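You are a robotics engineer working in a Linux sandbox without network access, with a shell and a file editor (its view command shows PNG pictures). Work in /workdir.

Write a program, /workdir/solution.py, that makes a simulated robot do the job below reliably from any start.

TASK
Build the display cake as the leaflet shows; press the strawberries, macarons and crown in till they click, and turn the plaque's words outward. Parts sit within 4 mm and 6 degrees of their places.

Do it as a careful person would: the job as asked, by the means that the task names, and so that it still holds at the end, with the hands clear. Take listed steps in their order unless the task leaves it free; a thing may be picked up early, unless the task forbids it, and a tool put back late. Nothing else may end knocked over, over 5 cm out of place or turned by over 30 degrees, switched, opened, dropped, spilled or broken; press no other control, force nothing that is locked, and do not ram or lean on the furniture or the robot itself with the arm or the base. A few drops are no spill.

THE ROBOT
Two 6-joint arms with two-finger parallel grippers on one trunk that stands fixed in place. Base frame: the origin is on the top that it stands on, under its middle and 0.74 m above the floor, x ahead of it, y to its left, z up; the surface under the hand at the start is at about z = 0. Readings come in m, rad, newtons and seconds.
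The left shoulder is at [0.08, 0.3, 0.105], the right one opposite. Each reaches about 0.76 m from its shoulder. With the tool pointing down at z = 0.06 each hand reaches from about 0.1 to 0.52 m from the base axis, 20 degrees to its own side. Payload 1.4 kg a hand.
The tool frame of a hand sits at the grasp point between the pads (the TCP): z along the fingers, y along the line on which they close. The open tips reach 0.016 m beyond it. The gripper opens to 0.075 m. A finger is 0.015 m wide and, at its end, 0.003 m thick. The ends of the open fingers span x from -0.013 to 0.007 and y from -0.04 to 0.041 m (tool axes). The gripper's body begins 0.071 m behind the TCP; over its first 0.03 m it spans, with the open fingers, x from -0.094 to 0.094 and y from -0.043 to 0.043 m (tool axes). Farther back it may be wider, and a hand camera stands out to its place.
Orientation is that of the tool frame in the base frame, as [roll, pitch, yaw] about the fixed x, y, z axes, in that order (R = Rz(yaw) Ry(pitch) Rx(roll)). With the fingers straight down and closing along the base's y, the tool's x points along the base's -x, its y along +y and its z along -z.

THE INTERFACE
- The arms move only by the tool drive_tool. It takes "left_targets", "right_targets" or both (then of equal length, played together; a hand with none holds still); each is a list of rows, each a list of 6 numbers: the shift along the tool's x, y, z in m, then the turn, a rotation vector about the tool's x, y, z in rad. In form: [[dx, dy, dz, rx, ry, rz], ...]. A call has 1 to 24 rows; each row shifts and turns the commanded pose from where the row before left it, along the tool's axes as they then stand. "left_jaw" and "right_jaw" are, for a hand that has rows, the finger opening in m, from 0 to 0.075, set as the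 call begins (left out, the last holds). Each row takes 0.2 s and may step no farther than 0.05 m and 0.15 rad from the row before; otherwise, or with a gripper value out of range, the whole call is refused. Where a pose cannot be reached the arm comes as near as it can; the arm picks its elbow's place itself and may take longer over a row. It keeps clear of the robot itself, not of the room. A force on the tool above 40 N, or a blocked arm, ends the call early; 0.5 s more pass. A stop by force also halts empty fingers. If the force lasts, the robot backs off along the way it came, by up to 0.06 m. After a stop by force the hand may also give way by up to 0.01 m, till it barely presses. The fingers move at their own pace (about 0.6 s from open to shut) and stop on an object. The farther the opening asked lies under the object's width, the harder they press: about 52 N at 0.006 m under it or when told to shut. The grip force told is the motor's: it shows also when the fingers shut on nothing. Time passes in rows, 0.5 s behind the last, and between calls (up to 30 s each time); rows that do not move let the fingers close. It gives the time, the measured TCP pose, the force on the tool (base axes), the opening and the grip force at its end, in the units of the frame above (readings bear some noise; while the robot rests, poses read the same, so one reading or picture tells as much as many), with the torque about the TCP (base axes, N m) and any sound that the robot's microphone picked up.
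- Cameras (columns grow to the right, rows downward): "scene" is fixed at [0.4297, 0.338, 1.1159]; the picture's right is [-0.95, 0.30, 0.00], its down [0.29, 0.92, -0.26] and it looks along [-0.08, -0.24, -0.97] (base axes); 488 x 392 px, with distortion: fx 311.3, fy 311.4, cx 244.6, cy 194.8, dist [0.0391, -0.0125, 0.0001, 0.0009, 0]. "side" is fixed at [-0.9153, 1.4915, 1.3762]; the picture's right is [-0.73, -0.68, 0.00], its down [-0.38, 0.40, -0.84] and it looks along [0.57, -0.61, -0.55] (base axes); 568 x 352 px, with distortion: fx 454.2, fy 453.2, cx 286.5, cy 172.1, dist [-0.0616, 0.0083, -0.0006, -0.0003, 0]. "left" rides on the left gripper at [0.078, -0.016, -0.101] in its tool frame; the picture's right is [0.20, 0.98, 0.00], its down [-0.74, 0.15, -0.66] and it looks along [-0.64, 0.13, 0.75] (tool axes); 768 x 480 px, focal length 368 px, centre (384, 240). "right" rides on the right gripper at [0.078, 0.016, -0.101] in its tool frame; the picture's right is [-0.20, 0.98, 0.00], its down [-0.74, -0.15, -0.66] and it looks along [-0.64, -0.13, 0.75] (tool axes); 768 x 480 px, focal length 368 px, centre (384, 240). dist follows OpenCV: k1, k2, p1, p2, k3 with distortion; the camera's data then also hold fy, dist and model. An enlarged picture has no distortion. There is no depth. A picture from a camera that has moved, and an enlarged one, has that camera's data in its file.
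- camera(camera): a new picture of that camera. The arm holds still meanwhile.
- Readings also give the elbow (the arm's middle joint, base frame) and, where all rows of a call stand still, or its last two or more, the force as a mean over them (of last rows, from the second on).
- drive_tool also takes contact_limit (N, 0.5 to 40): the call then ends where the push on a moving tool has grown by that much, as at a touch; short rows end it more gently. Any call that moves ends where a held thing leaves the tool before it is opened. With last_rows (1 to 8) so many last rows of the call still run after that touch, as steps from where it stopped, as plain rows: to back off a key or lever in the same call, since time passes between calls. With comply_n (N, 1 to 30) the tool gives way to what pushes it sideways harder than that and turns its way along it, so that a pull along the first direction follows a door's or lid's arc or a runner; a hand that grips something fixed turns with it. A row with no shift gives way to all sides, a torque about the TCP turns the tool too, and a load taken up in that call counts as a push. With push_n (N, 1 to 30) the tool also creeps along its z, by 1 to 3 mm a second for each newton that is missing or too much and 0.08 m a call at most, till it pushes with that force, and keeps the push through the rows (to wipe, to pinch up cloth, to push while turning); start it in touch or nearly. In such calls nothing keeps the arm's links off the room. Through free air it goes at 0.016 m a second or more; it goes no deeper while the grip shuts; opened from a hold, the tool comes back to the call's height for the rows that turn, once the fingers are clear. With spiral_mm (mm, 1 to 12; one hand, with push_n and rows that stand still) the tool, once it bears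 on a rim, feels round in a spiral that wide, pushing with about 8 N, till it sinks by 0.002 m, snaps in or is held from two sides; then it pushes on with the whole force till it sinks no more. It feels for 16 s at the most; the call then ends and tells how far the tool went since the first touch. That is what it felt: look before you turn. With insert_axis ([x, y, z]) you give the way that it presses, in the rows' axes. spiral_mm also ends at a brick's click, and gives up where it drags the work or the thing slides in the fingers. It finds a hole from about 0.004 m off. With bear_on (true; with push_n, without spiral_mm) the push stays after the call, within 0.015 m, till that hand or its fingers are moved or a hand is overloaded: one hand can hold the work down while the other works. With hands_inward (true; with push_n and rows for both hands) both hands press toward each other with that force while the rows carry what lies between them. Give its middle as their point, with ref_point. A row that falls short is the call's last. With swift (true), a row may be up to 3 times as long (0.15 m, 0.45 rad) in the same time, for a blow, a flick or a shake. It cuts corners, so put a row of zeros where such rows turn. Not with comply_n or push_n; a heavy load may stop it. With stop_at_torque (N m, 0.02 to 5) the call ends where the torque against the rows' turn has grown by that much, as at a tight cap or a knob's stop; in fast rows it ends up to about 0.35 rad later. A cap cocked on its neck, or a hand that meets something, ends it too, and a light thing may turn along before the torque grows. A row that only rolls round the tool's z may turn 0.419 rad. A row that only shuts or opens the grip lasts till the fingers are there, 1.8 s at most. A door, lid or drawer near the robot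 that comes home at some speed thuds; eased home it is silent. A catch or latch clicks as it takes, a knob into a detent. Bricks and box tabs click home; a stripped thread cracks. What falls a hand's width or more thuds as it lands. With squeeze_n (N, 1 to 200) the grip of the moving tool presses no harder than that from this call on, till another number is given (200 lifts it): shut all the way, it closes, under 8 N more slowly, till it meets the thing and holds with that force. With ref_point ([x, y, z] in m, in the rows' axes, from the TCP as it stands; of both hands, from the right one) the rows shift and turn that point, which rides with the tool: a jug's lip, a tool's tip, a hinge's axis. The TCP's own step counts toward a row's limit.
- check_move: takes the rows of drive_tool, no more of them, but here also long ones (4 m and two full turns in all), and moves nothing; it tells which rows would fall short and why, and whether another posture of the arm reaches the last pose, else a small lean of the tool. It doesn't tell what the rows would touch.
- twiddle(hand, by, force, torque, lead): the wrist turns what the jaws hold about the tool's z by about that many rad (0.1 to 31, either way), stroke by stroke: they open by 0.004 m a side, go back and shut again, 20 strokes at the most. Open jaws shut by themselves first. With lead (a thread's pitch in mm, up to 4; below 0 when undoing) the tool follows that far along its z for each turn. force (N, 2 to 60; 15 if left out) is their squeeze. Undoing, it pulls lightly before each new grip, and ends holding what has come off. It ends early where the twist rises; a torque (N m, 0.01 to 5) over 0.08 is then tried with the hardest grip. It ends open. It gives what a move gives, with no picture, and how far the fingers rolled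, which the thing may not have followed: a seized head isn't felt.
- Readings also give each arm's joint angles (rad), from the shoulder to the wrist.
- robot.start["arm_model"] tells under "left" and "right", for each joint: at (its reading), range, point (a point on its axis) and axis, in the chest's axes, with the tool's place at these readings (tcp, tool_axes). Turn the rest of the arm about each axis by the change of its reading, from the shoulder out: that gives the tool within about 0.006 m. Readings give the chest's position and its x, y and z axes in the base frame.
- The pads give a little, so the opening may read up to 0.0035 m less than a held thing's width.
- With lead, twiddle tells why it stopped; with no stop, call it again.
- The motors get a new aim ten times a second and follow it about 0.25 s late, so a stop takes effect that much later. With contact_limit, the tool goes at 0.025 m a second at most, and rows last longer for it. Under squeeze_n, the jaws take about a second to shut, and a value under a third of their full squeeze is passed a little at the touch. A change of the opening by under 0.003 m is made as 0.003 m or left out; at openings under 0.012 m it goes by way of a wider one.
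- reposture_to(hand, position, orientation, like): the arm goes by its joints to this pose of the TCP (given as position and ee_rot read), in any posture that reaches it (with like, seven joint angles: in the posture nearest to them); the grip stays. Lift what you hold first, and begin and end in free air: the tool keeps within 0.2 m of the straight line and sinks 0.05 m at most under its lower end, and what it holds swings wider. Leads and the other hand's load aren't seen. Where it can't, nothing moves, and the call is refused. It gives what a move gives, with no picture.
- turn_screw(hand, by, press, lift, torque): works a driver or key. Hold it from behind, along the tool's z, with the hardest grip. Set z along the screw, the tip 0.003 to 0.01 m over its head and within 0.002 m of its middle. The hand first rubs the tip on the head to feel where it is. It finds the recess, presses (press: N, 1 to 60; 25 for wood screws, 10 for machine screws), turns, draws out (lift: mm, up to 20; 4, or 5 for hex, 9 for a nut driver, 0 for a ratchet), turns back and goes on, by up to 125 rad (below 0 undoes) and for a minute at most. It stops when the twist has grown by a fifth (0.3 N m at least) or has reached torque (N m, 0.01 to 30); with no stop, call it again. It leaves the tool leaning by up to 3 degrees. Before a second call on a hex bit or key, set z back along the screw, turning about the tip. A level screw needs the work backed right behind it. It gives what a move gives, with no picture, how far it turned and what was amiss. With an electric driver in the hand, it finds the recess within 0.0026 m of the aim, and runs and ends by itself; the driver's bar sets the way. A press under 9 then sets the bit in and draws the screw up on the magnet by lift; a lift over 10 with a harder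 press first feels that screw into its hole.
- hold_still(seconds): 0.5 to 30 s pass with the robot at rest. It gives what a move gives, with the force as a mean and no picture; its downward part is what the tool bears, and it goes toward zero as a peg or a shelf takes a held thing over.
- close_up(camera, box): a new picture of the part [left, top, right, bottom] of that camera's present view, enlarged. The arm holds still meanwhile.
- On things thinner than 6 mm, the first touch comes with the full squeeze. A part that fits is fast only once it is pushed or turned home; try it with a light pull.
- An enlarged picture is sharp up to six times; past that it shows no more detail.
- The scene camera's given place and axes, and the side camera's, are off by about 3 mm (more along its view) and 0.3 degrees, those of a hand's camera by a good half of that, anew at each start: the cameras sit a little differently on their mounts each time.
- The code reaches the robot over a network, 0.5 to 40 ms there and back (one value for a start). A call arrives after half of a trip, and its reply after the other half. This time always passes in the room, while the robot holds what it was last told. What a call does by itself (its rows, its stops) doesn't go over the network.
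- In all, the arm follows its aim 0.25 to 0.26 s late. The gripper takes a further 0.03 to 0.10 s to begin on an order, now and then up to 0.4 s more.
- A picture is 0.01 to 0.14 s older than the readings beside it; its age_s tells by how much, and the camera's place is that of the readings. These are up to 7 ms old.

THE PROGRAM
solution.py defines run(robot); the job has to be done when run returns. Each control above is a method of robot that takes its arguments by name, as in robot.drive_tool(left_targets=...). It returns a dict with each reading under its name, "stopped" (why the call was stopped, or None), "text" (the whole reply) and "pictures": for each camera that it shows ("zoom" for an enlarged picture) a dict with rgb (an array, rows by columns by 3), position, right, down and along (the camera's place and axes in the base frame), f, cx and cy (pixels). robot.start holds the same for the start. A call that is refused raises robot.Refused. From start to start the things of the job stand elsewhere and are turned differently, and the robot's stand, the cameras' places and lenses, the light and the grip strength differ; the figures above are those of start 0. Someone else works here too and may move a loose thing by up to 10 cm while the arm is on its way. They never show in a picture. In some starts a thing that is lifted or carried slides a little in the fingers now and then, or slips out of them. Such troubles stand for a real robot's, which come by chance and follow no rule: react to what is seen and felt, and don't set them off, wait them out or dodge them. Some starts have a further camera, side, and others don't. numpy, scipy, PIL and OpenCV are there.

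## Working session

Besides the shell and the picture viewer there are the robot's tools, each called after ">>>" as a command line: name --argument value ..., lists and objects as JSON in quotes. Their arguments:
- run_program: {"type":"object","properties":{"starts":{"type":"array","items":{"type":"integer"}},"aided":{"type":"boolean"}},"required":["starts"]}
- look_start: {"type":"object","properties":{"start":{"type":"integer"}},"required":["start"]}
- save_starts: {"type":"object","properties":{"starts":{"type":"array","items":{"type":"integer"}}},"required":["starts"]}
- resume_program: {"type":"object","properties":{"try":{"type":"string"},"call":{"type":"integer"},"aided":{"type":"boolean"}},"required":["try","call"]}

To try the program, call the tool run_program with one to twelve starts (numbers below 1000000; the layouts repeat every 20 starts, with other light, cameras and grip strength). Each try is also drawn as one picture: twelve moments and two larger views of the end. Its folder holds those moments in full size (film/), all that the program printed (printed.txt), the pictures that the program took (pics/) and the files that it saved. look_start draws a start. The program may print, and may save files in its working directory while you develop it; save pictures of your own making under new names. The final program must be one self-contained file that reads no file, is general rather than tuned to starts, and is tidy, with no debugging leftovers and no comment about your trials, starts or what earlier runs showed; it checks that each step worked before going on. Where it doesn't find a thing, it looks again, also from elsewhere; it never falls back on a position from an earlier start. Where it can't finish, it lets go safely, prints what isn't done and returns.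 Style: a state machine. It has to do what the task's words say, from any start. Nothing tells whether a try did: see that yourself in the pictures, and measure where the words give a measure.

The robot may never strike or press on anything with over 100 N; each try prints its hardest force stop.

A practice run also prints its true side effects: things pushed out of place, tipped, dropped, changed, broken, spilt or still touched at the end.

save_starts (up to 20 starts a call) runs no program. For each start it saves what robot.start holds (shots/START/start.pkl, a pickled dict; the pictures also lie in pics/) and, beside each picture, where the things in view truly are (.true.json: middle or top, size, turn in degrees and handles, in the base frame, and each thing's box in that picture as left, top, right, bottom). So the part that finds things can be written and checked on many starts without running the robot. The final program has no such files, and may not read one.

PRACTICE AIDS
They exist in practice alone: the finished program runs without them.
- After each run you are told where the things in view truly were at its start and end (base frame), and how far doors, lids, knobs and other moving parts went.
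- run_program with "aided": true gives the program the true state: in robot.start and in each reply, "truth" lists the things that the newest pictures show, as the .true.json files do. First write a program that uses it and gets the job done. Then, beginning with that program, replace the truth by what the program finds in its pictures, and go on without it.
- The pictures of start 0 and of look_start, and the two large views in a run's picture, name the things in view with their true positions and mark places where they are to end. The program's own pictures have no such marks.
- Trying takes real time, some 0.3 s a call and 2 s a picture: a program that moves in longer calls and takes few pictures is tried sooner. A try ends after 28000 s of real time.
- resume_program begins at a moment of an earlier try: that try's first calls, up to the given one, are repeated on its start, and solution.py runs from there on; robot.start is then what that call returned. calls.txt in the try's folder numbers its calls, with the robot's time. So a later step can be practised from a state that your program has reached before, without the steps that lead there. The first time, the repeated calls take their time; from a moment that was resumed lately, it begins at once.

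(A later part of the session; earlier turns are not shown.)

```bash
cd /workdir; wc -l src/*.py dev/debug.py; cat dev/mk.sh dev/ed.py
```

```text
   220 src/a_geometry.py
   215 src/b_shapes.py
   493 src/c_vision.py
   262 src/d_world.py
   345 src/e_arms.py
   413 src/f_planning.py
   313 src/g_looking.py
   371 src/h_job.py
   133 dev/debug.py
  2765 total
#!/bin/sh
cd /workdir; cat src/*.py dev/debug.py "$@" > solution.py; python3 -m py_compile solution.py
def sub(f,a,b,n=1):
    f=[x for x in __import__('glob').glob('/workdir/src/%s_*.py'%f)][0] if len(f)==1 else f
    s=open(f).read();assert s.count(a)>=1,(f,a);assert n==0 or s.count(a)==n,(f,a,s.count(a));open(f,'w').write(s.replace(a,b))
def between(f,a,b,new):
    f=[x for x in __import__('glob').glob('/workdir/src/%s_*.py'%f)][0] if len(f)==1 else f
    s=open(f).read();assert s.count(a)==1,(a,s.count(a));i=s.index(a);j=s.index(b,i+1) if b else len(s);open(f,'w').write(s[:i]+new+s[j:])
```

```bash
cd /workdir; cat src/h_job.py
```

```text
# ---------------------------------------------------------------- the job

State = enum.Enum("State", "SURVEY CALIBRATE CHOOSE SEARCH READ PICK INSPECT HAND_OVER PLACE CHECK PRESS SET_DOWN "
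                           "RECOVER REVIEW FINISH DONE")
PLANNED = (State.PICK, State.HAND_OVER, State.PLACE, State.PRESS, State.SET_DOWN)

PRESS_FORCES = (8, 13, 18, 23, 28, 32)
PROBES = np.vstack([np.zeros((2, 3)), ring(0.0025, 4, 0.4), ring(0.0045, 6)])
SLOT_PROBES = np.outer([0, 2, -2, 0, 4, -4, 6, -6], [0, 0.001, 0])
EMPTY_WIDTH = 0.0015
MOST_TROUBLES, MOST_ATTEMPTS = 40, 10


class Job:
    """The state machine. Each state is a method that returns the next state; a Trouble leads to RECOVER."""

    def __init__(self, robot):
        self.body, self.world = Body(robot), World()
        self.eyes, self.planner = Eyes(self.body, self.world), Planner(self.body, self.world)
        self.arms = list(self.body.arms.values())
        self.arm, self.plan, self.seat, self.prospects, self.step = None, None, None, None, None
        self.troubles, self.searches, self.handovers, self.presses = 0, 0, 0, 0

    def run(self):
        state = State.SURVEY
        while state is not State.DONE:
            try:
                state = getattr(self, state.name.lower())()
            except (Trouble, self.body.robot.Refused) as trouble:
                print(f"{state.name.lower()}: {trouble}")
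                self.troubles += 1
                if state in PLANNED and self.plan:
                    self.plan.arm.setbacks.append(self.plan.arm.joints(self.plan.tool))
                if self.troubles < MOST_TROUBLES and state is not State.FINISH:
                    state = State.RECOVER
                else:
                    self.troubles = max(self.troubles, MOST_TROUBLES)
                    state = State.FINISH if self.troubles < MOST_TROUBLES + 4 else State.DONE
        self.report()

    # ---- helpers

    def open_seats(self):
        """The unfinished seats of the leaflet's present step."""
        seats = [seat for seat in self.world.seats if not seat.done and not seat.given_up]
        return [seat for seat in seats if seat.kind is seats[0].kind]

    def empty_seats(self, kind):
        return [seat for seat in self.world.seats if seat.kind is kind and seat.part is None and not seat.given_up]

    def give_up(self, seats):
        """Leave seats unfinished, and with them those that rest on them."""
        above = {PILLAR: (TIER, CROWN, CANDLE), TIER: (CROWN, CANDLE)}.get(seats[0].kind, ())
        for seat in self.world.seats:
            seat.given_up = seat.given_up or seat in seats or seat.kind in above

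    def go(self, arm, q, jaw=None):
        """Move an arm through free air to a joint vector."""
        other = self.body.other(arm)
        space = Space(arm, self.world.solids(), max(arm.width, jaw or 0), arm.load(), other)
        route = space.route(arm.q, q) or space.route(arm.q, q, 0.008)
        if route is None or Space(arm, self.world.solids(["cloth"]), jaw or arm.width, arm.load(), other).gaps(q) < -0.004:
            raise Trouble(f"no free way for the {arm.hand} arm")
        self.body.travel(arm, route, jaw)

    def hover(self, arm, tool, jaw=None, height=HOVER):
        self.eyes.make_way(arm)
        self.go(arm, arm.joints(shifted(tool, UP * height)), jaw)

    def take(self, arm, part, plan):
        """Shut the jaws on a part, and check by their opening that they have it."""
        self.body.grip(arm, 0.0)
        if not max(plan.width - 0.0075, EMPTY_WIDTH) < arm.width < plan.width + 0.004:
            self.body.grip(arm, plan.width + plan.slack)
            raise Trouble(f"the {arm.hand} fingers missed the {part.kind.name}")
        arm.part, arm.hold, part.holder, self.arm = part, plan.hold, arm, arm

    def release(self, arm):
        """Open the jaws and draw the hand back."""
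        self.body.grip(arm, arm.width + 0.002 + JAW_SLACK)
        if arm.part.holder is arm:
            arm.part.holder = None
        arm.part = None
        self.body.withdraw(arm)

    def look_at_hold(self, arm):
        if arm.width < EMPTY_WIDTH:
            raise Trouble(f"the {arm.part.kind.name} has left the fingers")
        sighting = self.eyes.part_in_hand(arm, arm)
        if sighting:
            arm.hold = sighting.pose

    def line_up(self, arm, seat, tool):
        """Look at the seat and at the held part. Returns the tool's pose, near a given one, that seats the part."""
        target = self.eyes.seat_from_hand(arm, seat)
        self.look_at_hold(arm)
        before, tool = tool, nearest_tool(seat.kind, target, arm.hold, tool)
        if np.linalg.norm(difference(tool, before)[3:]) > 0.3:
            raise Trouble(f"the {seat.kind.name} has turned in the fingers")
        arm.retreat = shifted(tool, UP * HOVER)
        return tool

    def lower(self, arm, tool, kind):
        """Lower a held part gently towards a tool pose. Returns whether it went into the hole."""
        body, clicks, foot = self.body, self.body.clicks, apply(arm.hold, kind.low * UP)
        over = shifted(tool, UP * (kind.entry + 0.004))
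        body.line(arm, over, 0.006)
        body.settle(arm, over, 0.0006, 4, foot, (1, 1, 0.2))
        body.touch(arm)
        body.line(arm, shifted(arm.tool, apply(tool, foot) - apply(arm.tool, foot) - 0.002 * UP), 0.005)
        depth = tool[2, 3] + kind.entry - body.bear_down(arm, arm.hold[:3, 3], (4.0 if kind.clicks or kind is TIER else 2.0,))
        return depth > 0.0045 or (kind.clicks and body.clicks > clicks)

    def look_further(self, kind, stage):
        """Look for a part: from above, from the side, then from close by."""
        if stage % 3 == 0:
            self.eyes.survey(behind=True)
        elif stage % 3 == 1 and "side" in self.eyes.poses:
            self.eyes.survey("side")
        elif stage % 3 == 2 and self.world.missing(kind):
            self.eyes.sweep(kind)

    # ---- states

    def survey(self):
        self.eyes.first_survey()
        return State.CALIBRATE

    def calibrate(self):
        """Learn each arm's errors, then account for every part, so that none stands unseen in the arms' way."""
        arm = next((arm for arm in self.arms if not arm.calibrated), None)
        if arm:
            self.eyes.make_way(arm)
            self.eyes.calibrate(arm)
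            if not arm.calibrated:
                raise Trouble("the cake was moved")
            return State.CALIBRATE
        for kind, stage in itertools.product(KINDS, range(3)):
            if self.world.missing(kind) and self.step is None:
                self.look_further(kind, stage)
        return State.CHOOSE

    def choose(self):
        seats = self.open_seats()
        step, self.step = self.step, seats[0].kind if seats else State.FINISH
        if step not in (None, self.step):
            return State.REVIEW
        if not seats:
            return State.FINISH
        self.seat = next((seat for seat in seats if seat.part), None)
        if self.seat:
            return State.PRESS
        parts = [part for part in self.world.parts if part.kind is self.step and part.loose and part.failures < MOST_ATTEMPTS]
        if parts and not parts[0].words_known:
            self.plan = Plan(part=parts[0])
            return State.READ
        self.prospects = self.planner.prospects(self.step, seats)
        for tight in (False, True):
            self.plan = best_of(self.planner.pick(part, arm, self.prospects, tight) for part in parts for arm in self.arms)
            if self.plan.merit > -REGRIP_COST:
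                break
        return State.PICK if self.plan else State.SEARCH

    def search(self):
        """Look again for a part that is missing or can't be reached."""
        self.searches += 1
        if self.searches > 6:
            self.give_up(self.open_seats())
            self.searches = 0
        else:
            self.look_further(self.step, self.searches - 1)
        return State.CHOOSE

    def read(self):
        """Find out on which face of the plaque its words are."""
        part = self.plan.part
        part.failures += 1
        outward = self.eyes.read_words(part)
        if outward is None:
            self.world.forget(part)
        else:
            part.pose, part.words_known = part.pose @ frame(rot(2, 0.0 if outward else np.pi)), True
        return State.CHOOSE

    def pick(self):
        plan, body = self.plan, self.body
        arm, part = plan.arm, plan.part
        part.failures += 1
        for _ in range(3):
            self.hover(arm, plan.tool, plan.width + plan.slack)
            if not self.eyes.part_from_hand(arm, part):
                self.world.forget(part)
                raise Trouble(f"the {part.kind.name} isn't where it was")
            plan = self.plan = self.planner.pick(part, arm, self.prospects, plan.tight, turn_cost=4.0)
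            if not plan:
                return State.CHOOSE
            away = difference(shifted(plan.tool, UP * HOVER), arm.tool)
            if np.linalg.norm(away[:3]) < 0.015 and np.linalg.norm(away[3:]) < 0.3:
                break
        else:
            self.hover(arm, plan.tool)
        arm.retreat = shifted(plan.tool, UP * HOVER)
        body.line(arm, shifted(plan.tool, UP * 0.035), jaw=plan.width + plan.slack)
        body.line(arm, plan.tool)
        body.settle(arm, plan.tool)
        self.take(arm, part, plan)
        body.withdraw(arm)
        self.handovers = 0
        return State.INSPECT

    def inspect(self):
        """See how the part lies in the fingers, and decide how to go on with it."""
        arm, part = self.arm, self.arm.part
        self.look_at_hold(arm)
        seats = self.empty_seats(part.kind)
        if not seats or part.failures >= MOST_ATTEMPTS:
            return State.SET_DOWN
        self.plan = self.planner.place(arm, seats)
        if self.plan.merit < -HANDOVER_COST - 4 and self.handovers < 3 and part.kind is not TIER:
            handover = self.planner.handover(arm, seats)
            if handover.merit - HANDOVER_COST + 2 > self.plan.merit:
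                self.plan = handover
                return State.HAND_OVER
        if self.plan.merit < -REGRIP_COST and part.failures > 3:
            self.plan = self.planner.place(arm, seats, -0.001)
        elif self.plan.merit < -REGRIP_COST:
            return State.SET_DOWN
        if not self.plan:
            return State.SET_DOWN
        self.seat = self.plan.seat
        return State.PLACE

    def hand_over(self):
        plan, body, giver = self.plan, self.body, self.arm
        taker, part, back = plan.arm, giver.part, frame(p=-STANDOFF * UP)
        self.handovers += 1
        self.eyes.make_way(giver)
        self.go(giver, plan.stand)
        self.go(taker, taker.joints(plan.tool @ back), plan.width + JAW_SLACK + 0.012)
        sighting = self.eyes.part_in_hand(taker, giver)
        if not sighting:
            raise Trouble(f"the {taker.hand} camera doesn't find the {part.kind.name} in the other hand")
        pose = taker.tool @ sighting.pose
        if plan.hold[:3, 2] @ sighting.pose[:3, 2] < 0 and part.kind.reversible:
            pose = flipped(part.kind, pose)
        tool = nearest_tool(part.kind, pose, plan.hold, plan.tool)
        taker.retreat = tool @ back
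        body.line(taker, tool @ frame(p=-0.035 * UP), jaw=plan.width + JAW_SLACK)
        body.line(taker, tool)
        body.settle(taker, tool)
        self.take(taker, part, plan)
        taker.retreat, giver.retreat, giver.touching = None, giver.tool_at(giver.aim) @ back, True
        self.release(giver)
        return State.INSPECT

    def place(self):
        """Carry the part to its seat, line it up by eye, feel that it goes in, and press it home if it should click."""
        arm, seat, body, tool = self.arm, self.seat, self.body, self.plan.tool
        part, kind, clicks = arm.part, seat.kind, body.clicks
        part.failures += 1
        arm.hold = self.plan.hold
        self.hover(arm, tool)
        tool = self.line_up(arm, seat, tool)
        for probe in SLOT_PROBES if kind is PLAQUE else PROBES:
            body.line(arm, shifted(tool, UP * (kind.entry + 0.014)))
            arm.touching = False
            tool, seat.tried = self.line_up(arm, seat, tool), True
            if self.lower(arm, shifted(tool, self.world.cake[:3, :3] @ probe), kind):
                break
        else:
            raise Trouble(f"the {kind.name} doesn't go into its seat")
        if kind.clicks and body.clicks == clicks:
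            body.bear_down(arm, arm.hold[:3, 3], PRESS_FORCES)
        self.world.fill(seat, part)
        seat.clicked, self.presses, self.searches = body.clicks > clicks, 0, 0
        body.line(arm, arm.tool)
        self.release(arm)
        return State.CHOOSE if kind.clicks and seat.clicked else State.CHECK

    def check(self):
        if not self.eyes.part_in_seat(self.arm, self.seat):
            self.world.forget(self.seat.part)
            raise Trouble(f"the {self.seat.kind.name} isn't in its seat")
        return State.CHOOSE

    def press(self):
        """Press a part that hasn't clicked yet with the shut fingertips."""
        seat, body, clicks = self.seat, self.body, self.body.clicks
        self.presses += 1
        plan = self.plan = best_of(self.planner.press(arm, seat) for arm in self.arms)
        if not plan or self.presses > 3:
            self.give_up([seat])
            return State.CHOOSE
        arm = self.arm = plan.arm
        self.hover(arm, plan.tool, 0.03, 0.025)
        tool = shifted(plan.tool, (self.eyes.seat_from_hand(arm, seat) - seat.part.pose)[:3, 3])
        arm.retreat = shifted(tool, UP * 0.025)
        body.grip(arm, 0.0)
        body.settle(arm, shifted(tool, UP * 0.012), 0.0007, 4)
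        body.touch(arm)
        body.line(arm, tool, 0.005)
        body.bear_down(arm, plan.point, PRESS_FORCES)
        seat.clicked = body.clicks > clicks
        body.withdraw(arm)
        body.grip(arm, FULL_OPENING)
        return State.CHOOSE if seat.clicked else State.CHECK

    def set_down(self):
        arm, body = self.arm, self.body
        plan = self.plan = self.planner.set_down(arm, self.prospects)
        if not plan:
            raise Trouble(f"no place to set the {arm.part.kind.name} down")
        self.hover(arm, plan.tool)
        arm.retreat = shifted(plan.tool, UP * HOVER)
        body.settle(arm, shifted(plan.tool, UP * 0.006), tries=3)
        body.touch(arm)
        body.line(arm, shifted(plan.tool, -UP * 0.002))
        arm.part.pose = plan.pose
        self.release(arm)
        return State.CHOOSE

    def recover(self):
        """Get the hands into free air, find out what they still hold, and look at the table again."""
        if not self.world.parts:
            return State.SURVEY
        self.clear_hands()
        self.arm = next((arm for arm in self.arms if arm.part), None)
        if not self.arm and self.step:
            return State.REVIEW
        self.eyes.survey()
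        return State.INSPECT if self.arm else State.CALIBRATE

    def clear_hands(self):
        for arm in self.arms:
            if arm.part and arm.part.seat:
                self.release(arm)
            elif arm.part:
                self.body.grip(arm, 0.0)
                if arm.width < EMPTY_WIDTH:
                    self.world.forget(arm.part)
                    arm.part = None
                    self.body.grip(arm, 0.02)
            self.body.withdraw(arm)

    def review(self):
        """After each of the leaflet's steps, see that what stands loose in its seat is still there."""
        view = self.eyes.survey()
        for seat in self.world.seats:
            if seat.part and not seat.clicked and self.world.contradicts(view, seat.part):
                self.seat, self.arm = seat, None
                self.check()
        return State.CHOOSE

    def finish(self):
        self.clear_hands()
        for self.arm in self.arms:
            if self.arm.part:
                self.set_down()
        for arm in self.arms * bool(self.world.parts):
            self.eyes.make_way(arm)
        return State.DONE

    def report(self):
        undone = [seat.kind.name + (" (not clicked home)" if seat.part else "") for seat in self.world.seats if not seat.done]
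        print("Not done: " + ", ".join(undone) if undone else "The cake is built.")


def run(robot):
    Job(robot).run()
```

```bash
cd /workdir; cat src/g_looking.py
```

```text
# ---------------------------------------------------------------- looking

AREAS = {"left": ((-250, 140), (110, 530)), "right": ((-200, 290), (-530, -110)), "middle": ((-200, 125), (-150, 150))}
HOME_AREA = {STRAWBERRY: "left", MACARON: "left", CROWN: "left", PLAQUE: "left", PILLAR: "right", TIER: "right", CANDLE: "right"}
PARKING = np.array(list(itertools.product(np.arange(-0.4, 2.1, 0.4), (-0.9, -0.3, 0.2, 0.7), (0.7, 1.2, 1.7, 1.9), (0.2, 1.0), [0], [0])))


def held_sighting(view, kind, hold, bodies):
    """Find a part between the pads, in a view whose pose is in the tool's frame."""
    pinch = np.array([-0.002, 0, 0.006])
    square = frame(swing(hold[:3, 2], hold[:3, 2] * [1, 0, 1]) @ hold[:3, :3], hold[:3, 3] * [1, 0, 1])
    square = shifted(square, (apply(hold, kind.shape.centre) - apply(square, kind.shape.centre)) * [1, 0, 1])
    poses = [frame(R, pinch - R @ pinch) @ square for R in rot(1, 0.16 * np.arange(-5, 6) / (3 if kind is TIER else 1))]
    firm = (0.002, 0.0012, 0.002, 0.04, 0.017, 0.04) if kind in (PILLAR, CANDLE, PLAQUE) else None  # their tilt hardly shows
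    return recognise(view, kind, poses, [], bodies, (0.004, 0.0012, 0.004, 0.04, 0.12, 0.04), False, hold, firm)


def stripes_up(view, pose):
    """A candle's pose, turned end for end if need be so that its plain end is the foot."""
    side = 0.004 * unit(apply(inverse(pose), view.eye) * [1, 1, 0])
    ends = side + np.linspace((0.005, 0.04), (0.017, 0.052), 60, axis=1)[..., None] * UP
    red = np.log(sample(view.rgb, view.project(apply(pose, ends)))[..., 0] + 10)
    foot, top = np.ptp(red - ndimage.median_filter(red, (1, 25)), axis=1)
    return pose @ frame(rot(0, np.pi), 0.057 * UP) if foot > top and pose[2, 2] < 0.9 else pose


class Eyes:
    """Finds the cake and the parts with the cameras, and keeps the world up to date."""

    def __init__(self, body, world):
        self.body, self.world = body, world
        pictures = body.robot.start["pictures"]
        self.poses = {name: camera_pose(pictures[name]) for name in ("scene", "side") if name in pictures}
        self.whites = {name: guess_white(pictures[name]["rgb"]) for name in self.poses}
        self.unseen = np.zeros((0, 3))

    def fixed_view(self, camera, points=None, picture=None):
        """A view of a fixed camera, with the robot's own parts marked as covered."""
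        picture = picture or self.body.picture(camera, self.poses[camera], points)
        given = camera_pose(self.body.robot.start["pictures"][camera])
        view = View(picture, self.poses[camera] @ inverse(given) @ camera_pose(picture), self.whites[camera])
        for arm in self.body.arms.values():
            centres, radii = arm.spheres(arm.q, arm.width, arm.load())
            view.cover(centres, radii + (0.008 if arm.calibrated else 0.016))
            view.cover(arm_base(arm.hand) - np.outer([-0.03, 0.02, 0.07], UP), [0.055] * 3)
        view.cover(np.linspace((0, 0, 0.02), (-0.19, 0, 0.6), 15), np.r_[0.06, 0.05, [0.035] * 13])
        return view

    def area_points(self, area):
        return apply(self.world.station, block(*AREAS[area], (0, 60)) / 1000)

    def find_layout(self, view):
        """Find the station and the cake, coarsely, in a whole view."""
        poses = level_poses(np.arange(0.21, 0.53, 0.008), np.arange(-0.24, 0.241, 0.008), np.arange(-0.34, 0.35, 0.02))
        self.world.station = best_level_pose(poses, station_score(view, frame(p=poses[:, :3, 3].mean(0)), 0.006))
        self.find_cake_coarsely(view)

    def find_cake_coarsely(self, view):
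        steps, station = np.arange(-0.15, 0.151, 0.006), self.world.station
        poses = station @ level_poses(steps, steps, np.arange(-0.5, 0.51, 0.05))
        self.world.move_cake(best_level_pose(poses, cake_score(view, station)))

    def fix_station(self, views):
        for step in (0.0025, 0.001, 0.0004):
            station, steps = self.world.station, np.arange(-8, 9) * step
            scores = [station_score(view, station, max(step, 0.001)) for view in views]
            self.world.station = best_level_pose(station @ level_poses(steps, steps, steps / 0.35),
                                                 lambda poses: sum(score(poses) for score in scores))

    def move_to_any(self, arm, goals, solids=None):
        """Move an arm to the first of some joint vectors to which there is a way. Returns whether there was one."""
        space = Space(arm, solids or self.world.solids(), arm.width, arm.load(), self.body.other(arm))
        for goal in goals:
            route = space.route(arm.q, goal, 0.03)
            if route:
                self.body.travel(arm, route)
                return True
        return False

    def park(self, arms, points, solids=None):
        """Move arms to where they hide the fewest of some points from the scene camera; a loaded one stays low."""
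        eye = self.poses["scene"][:3, 3]
        rays, solids = unit(points - eye), solids or self.world.solids()
        for arm in arms:
            q = PARKING * [SIDE[arm.hand], 1, 1, 1, 1, 1]
            free = Space(arm, solids, FULL_OPENING, arm.load(), self.body.other(arm)).gaps(q, 0.06) > 0.035
            if arm.part:
                places = arm.tool_at(q)[:, :3, 3]
                free &= (places[:, 2] < 0.25) & (self.world.levels(places[:, None] + ring(0.05, 4)) < 0.02).all(1)
            q = np.vstack([arm.q, q[free]])
            centres, radii = arm.spheres(q, arm.width, arm.load())
            along = (centres - eye) @ rays.T
            hidden = np.any(np.sum((centres - eye) ** 2, -1)[..., None] - along ** 2 < (radii[:, None] + 0.015) ** 2, 1)
            cost = hidden.mean(1) + 0.03 * np.linalg.norm((q - arm.q) * JOINT_COST, axis=1)
            self.move_to_any(arm, [q[i] for i in np.argsort(cost)[:4] if cost[i] < cost[0] - 0.005], solids)

    def table_points(self, areas=tuple(AREAS)):
        grids = [np.meshgrid(np.linspace(*AREAS[area][0], 9), np.linspace(*AREAS[area][1], 9), 20.0) for area in areas]
        return apply(self.world.station, np.vstack([np.stack(grid, -1).reshape(-1, 3) for grid in grids]) / 1000)

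    def fix_cake(self, camera="scene", anchor=False):
        """Fit the cake in an enlarged view. With anchor the camera's height is corrected too. Returns the view."""
        world = self.world
        view = self.fixed_view(camera, apply(world.cake, block((-170, 120), (-130, 130), (0, 110)) / 1000))
        others = [(part.kind.shape, part.pose) for part in world.parts if part.seat is not None]
        starts = [world.cake, best_shift(view, CAKE, world.cake, others, 40, np.arange(-0.12, 0.13, 0.04))]
        spread = (0.05, 0.05, 0.01 if anchor else 0.0005, 0.003, 0.003, 0.2)
        for _ in range(2):
            fit = max((fit_pose([view], CAKE, start, others, (8, 5, 3, 2.5), world.cake, spread) for start in starts),
                      key=lambda fit: fit.share)
            white = icing_white(view, fit.pose) if anchor and fit.share > 0.3 else None
            if white is not None:
                view.white = self.whites[camera] = white
            starts = [fit.pose]
        if fit.share < 0.3 or fit.count < 60:
            raise Trouble("the cake doesn't show")
        world.move_cake(fit.pose)
        if anchor:
            correction = world.cake @ inverse(fit.pose)
            self.poses[camera], view.pose = correction @ self.poses[camera], correction @ view.pose
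        return view

    def cake_stayed(self):
        """Whether the scene camera shows the cake where it was."""
        before = self.world.cake
        self.fix_cake()
        off = difference(self.world.cake, before)
        return np.linalg.norm(off[:3]) < 0.003 and abs(off[5]) < 0.02

    def first_survey(self):
        world, arms = self.world, self.body.arms.values()
        self.find_layout(self.fixed_view("scene", picture=self.body.robot.start["pictures"]["scene"]))
        unknown_parts = [slab(world.station, (-260, 300), (-530, 530), (0, 92))]
        self.park(arms, self.table_points(), world.solids() + unknown_parts)
        self.find_layout(self.fixed_view("scene"))
        views = {"middle": self.fix_cake(anchor=True)}
        views.update({area: self.fixed_view("scene", self.area_points(area)) for area in ("left", "right")})
        self.fix_station(views.values())
        world.parts = []
        world.find_in_racks(views.values())
        self.search(views)

    def survey(self, camera="scene", behind=False):
        """With the arms out of the way, look again at the cake and at the loose parts. Returns the view of the cake.

        With behind, the arms move off what they hid in the last survey.
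        """
        world = self.world
        self.park(self.body.arms.values(), np.vstack([self.table_points()] + [self.unseen] * 8 * behind))
        views = {area: self.fixed_view(camera, self.area_points(area)) for area in ("left", "right")}
        if camera == "scene":
            try:
                views["middle"] = self.fix_cake()
            except Trouble:
                self.find_cake_coarsely(self.fixed_view(camera))
                views["middle"] = self.fix_cake()
        else:
            views["middle"] = self.fixed_view(camera, self.area_points("middle"))
        for part in [part for part in world.parts if part.loose]:
            strength = 0.6 if part.kind in (CANDLE, PLAQUE) else 0.3
            if camera == "scene" and any(world.contradicts(view, part, strength) for view in views.values()):
                world.forget(part)
        self.search(views)
        return views["middle"]

    def sweep(self, kind):
        """Look over the table with the hands' cameras till a missing part of a kind is found."""
        missing = self.world.missing(kind)
        for area in sorted(AREAS, key=lambda name: name != HOME_AREA[kind]):
            (x0, x1), (y0, y1) = AREAS[area]
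            for x, y in itertools.product(np.linspace(x0, x1, 5)[1::2], np.linspace(y0, y1, 5)[1::2]):
                arm = self.visit(apply(self.world.station, np.array([x, y, 20]) / 1000), UP, (0.26, 0.36))
                if arm:
                    self.world.find_parts(self.body.hand_view(arm), kind)
                if self.world.missing(kind) < missing:
                    return

    def visit(self, point, toward, distances=(0.16, 0.28), without=None):
        """Bring a hand's camera to where it sees a point, from about a direction or its opposite. Returns that arm."""
        world = self.world
        for arm in sorted(self.body.arms.values(), key=lambda arm: -SIDE[arm.hand] * point[1]):
            q = viewpoints(arm, point, distances)
            q = q[Space(arm, world.solids(), FULL_OPENING).gaps(q, 0.05) > 0.03]
            eyes = (arm.tool_at(q) @ arm.mount)[:, :3, 3]
            facing = np.abs(unit(eyes - point) @ toward)
            for i in np.argsort(np.linalg.norm((q - arm.q) * JOINT_COST, axis=1) - 3 * np.minimum(facing, 0.8))[:12]:
                if facing[i] > 0.4 and not screened(eyes[i], point[None], world.bodies(without))[0]:
                    self.make_way(arm)
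                    route = Space(arm, world.solids(), FULL_OPENING, None, self.body.other(arm)).route(arm.q, q[i])
                    if route is not None:
                        self.body.travel(arm, route, FULL_OPENING)
                        return arm
        return None

    def make_way(self, arm):
        """Send the other arm aside unless it is there."""
        other = self.body.other(arm)
        goals = np.array([aside(other.hand, yaw) for yaw in (1.4, 1.8, 1.0)])
        goals = goals[Space(other, self.world.solids(), FULL_OPENING, other.load(), arm).gaps(goals) > 0.02]
        if not np.any(np.abs(goals - other.q).max(1) < 0.1):
            self.move_to_any(other, goals)

    def search(self, views):
        points = {area: self.table_points([area]) for area in views}
        self.unseen = np.vstack([points[area][~view.shows(view.project(points[area]))] for area, view in views.items()])
        for kind in (TIER, STRAWBERRY, MACARON, CANDLE, PLAQUE, CROWN, PILLAR):
            for area in sorted(views, key=lambda name: name != HOME_AREA[kind]):
                self.world.find_parts(views[area], kind)

    def calibrate(self, arm, count=6):
        """Learn an arm's errors by looking at the cake from unlike postures."""
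        world = self.world
        arm.forget_errors()
        q = viewpoints(arm, apply(world.cake, [-0.02, 0, 0.06]), (0.2, 0.33))
        space = Space(arm, world.solids(), FULL_OPENING, None, self.body.other(arm))
        q = q[space.gaps(q, 0.06) > 0.039]
        visited, whites, misses = [arm.q], [], []
        arm.white = guess_white(self.body.robot.start["pictures"][arm.hand]["rgb"])
        for attempt in range(2 * count):
            if len(arm.sightings) >= count and max(misses) < 3:
                break
            goal = q[np.argmax(cdist(q, visited).min(1))]
            visited.append(goal)
            route = space.route(arm.q, goal, 0.03)
            if route is None:
                continue
            self.body.travel(arm, route, FULL_OPENING)
            view = self.body.hand_view(arm)
            if not whites:
                view.white = guess_white(view.rgb)
            pose = best_shift(view, CAKE, world.cake, (), 60 if len(arm.sightings) < 3 else 20, np.arange(-0.1, 0.11, 0.05))
            for reaches in ((14, 10, 6, 4), (4, 2.5, 2.5)):
                fit = fit_pose([view], CAKE, pose, (), reaches, spread=(0.05,) * 3 + (0.2,) * 3)
                pose, white = fit.pose, icing_white(view, fit.pose) if fit.share > 0.3 else None
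                view.white = view.white if white is None else white
            if fit.share > 0.45 and fit.count > 150:
                whites.append(view.white)
                arm.white = np.median(whites, 0)
                arm.sight(view, fit, world.cake)
                misses = arm.calibrate()
                if len(misses) > 3 and misses.max() > 4:
                    del arm.sightings[misses.argmax()]
                    misses = arm.calibrate()
        if len(arm.sightings) < 4:
            raise Trouble(f"the {arm.hand} camera doesn't find the cake")
        self.park(self.body.arms.values(), self.table_points(["middle"]))
        arm.calibrated = self.cake_stayed()

    def seat_from_hand(self, arm, seat):
        """A seat's pose as this hand's camera sees it now; where that shows too little, as the scene camera does."""
        view, world = self.body.hand_view(arm), self.world
        shape, pose = CAKE, world.cake
        if seat.kind in (CROWN, CANDLE):
            shape, pose = TIER.shape, world.cake @ frame(p=[0, 0, TIER_FOOT / 1000])
        others = [body for body in world.bodies() if body[0] is not shape]
        others += [(arm.part.kind.shape, arm.tool @ arm.hold)] if arm.part else []
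        fit = fit_pose([view], shape, pose, others, (9, 6, 4, 2.5), spread=(0.003,) * 3 + (0.005, 0.005, 0.01 if shape is CAKE else 0.03))
        if fit.share > 0.45 and fit.count > 40:
            return fit.pose @ inverse(pose) @ world.cake @ seat.local
        if not self.cake_stayed():
            raise Trouble("the cake isn't where it was")
        return world.cake @ seat.local

    def part_from_hand(self, arm, part):
        """Look at a loose part from close by, and correct its pose. Returns whether it is there."""
        world, kind = self.world, part.kind
        view = self.body.hand_view(arm, around(part.middle, 1.25 * kind.shape.radius + 0.015))
        poses = [part.pose] + world.resting_near(view, kind, view.project(part.middle))
        sighting = recognise(view, kind, poses, world.ground(), world.bodies(part), resting(kind), True, part.pose)
        if sighting:
            about_face = kind is PLAQUE and sighting.pose[:3, 0] @ part.pose[:3, 0] < 0
            part.pose = world.grounded(view, kind, sighting.pose) @ frame(rot(2, np.pi * about_face))
            if kind is CANDLE:
                part.pose = stripes_up(view, part.pose)
        return bool(sighting)

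    def part_in_seat(self, arm, seat):
        """Whether a hand's camera shows the part upright in its seat: from where it is, or else from elsewhere."""
        part = seat.part
        for toward in (None, unit(part.middle * [1, 1, 0] - self.world.cake[:3, 3] + 0.03 * UP), UP):
            arm = arm if toward is None else self.visit(part.middle, toward, without=part)
            if arm and self.world.in_seat(self.body.hand_view(arm, around(part.middle, part.kind.shape.radius + 0.015)), seat):
                return True
        return False

    def part_in_hand(self, arm, holder):
        """Look with an arm's camera at what it or the other one holds. Returns the sighting, in this arm's tool frame."""
        kind, tool = holder.part.kind, arm.tool
        view = self.body.hand_view(arm, around(apply(holder.tool @ holder.hold, kind.shape.centre), kind.shape.radius + 0.01))
        view.pose = inverse(tool) @ view.pose
        bodies = [(shape, inverse(tool) @ pose) for shape, pose in self.world.bodies()]
        if holder is arm:
            return held_sighting(view, kind, arm.hold, bodies)
        giver = inverse(tool) @ holder.tool
        pose = giver @ holder.hold
        return recognise(view, kind, [pose], [], bodies + hand_bodies(giver, holder.width), (0.004,) * 3 + (0.06,) * 3, False, pose)

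    def read_words(self, part):
        """Look at a face of the plaque. Returns whether its words are on its -x face, or None where it isn't there."""
        arm = self.visit(part.middle, part.pose[:3, 0], without=part)
        if arm is None:
            raise Trouble("no camera gets a view of the plaque's face")
        if not self.part_from_hand(arm, part):
            return None
        view = self.body.hand_view(arm, around(part.middle, 0.04))
        side = np.sign(apply(inverse(part.pose), view.eye)[0])
        y, z = np.meshgrid(np.linspace(-0.02, 0.02, 50), np.linspace(0.013, 0.034, 30))
        face = view.project(apply(part.pose, np.stack([0 * y + 0.003 * side, y, z], -1)))
        brightness = sample(view.rgb, face).mean(-1)
        written = np.mean(brightness > np.percentile(brightness, 30) + 0.25 * view.white.mean()) > 0.06
        return written == (side < 0)
```

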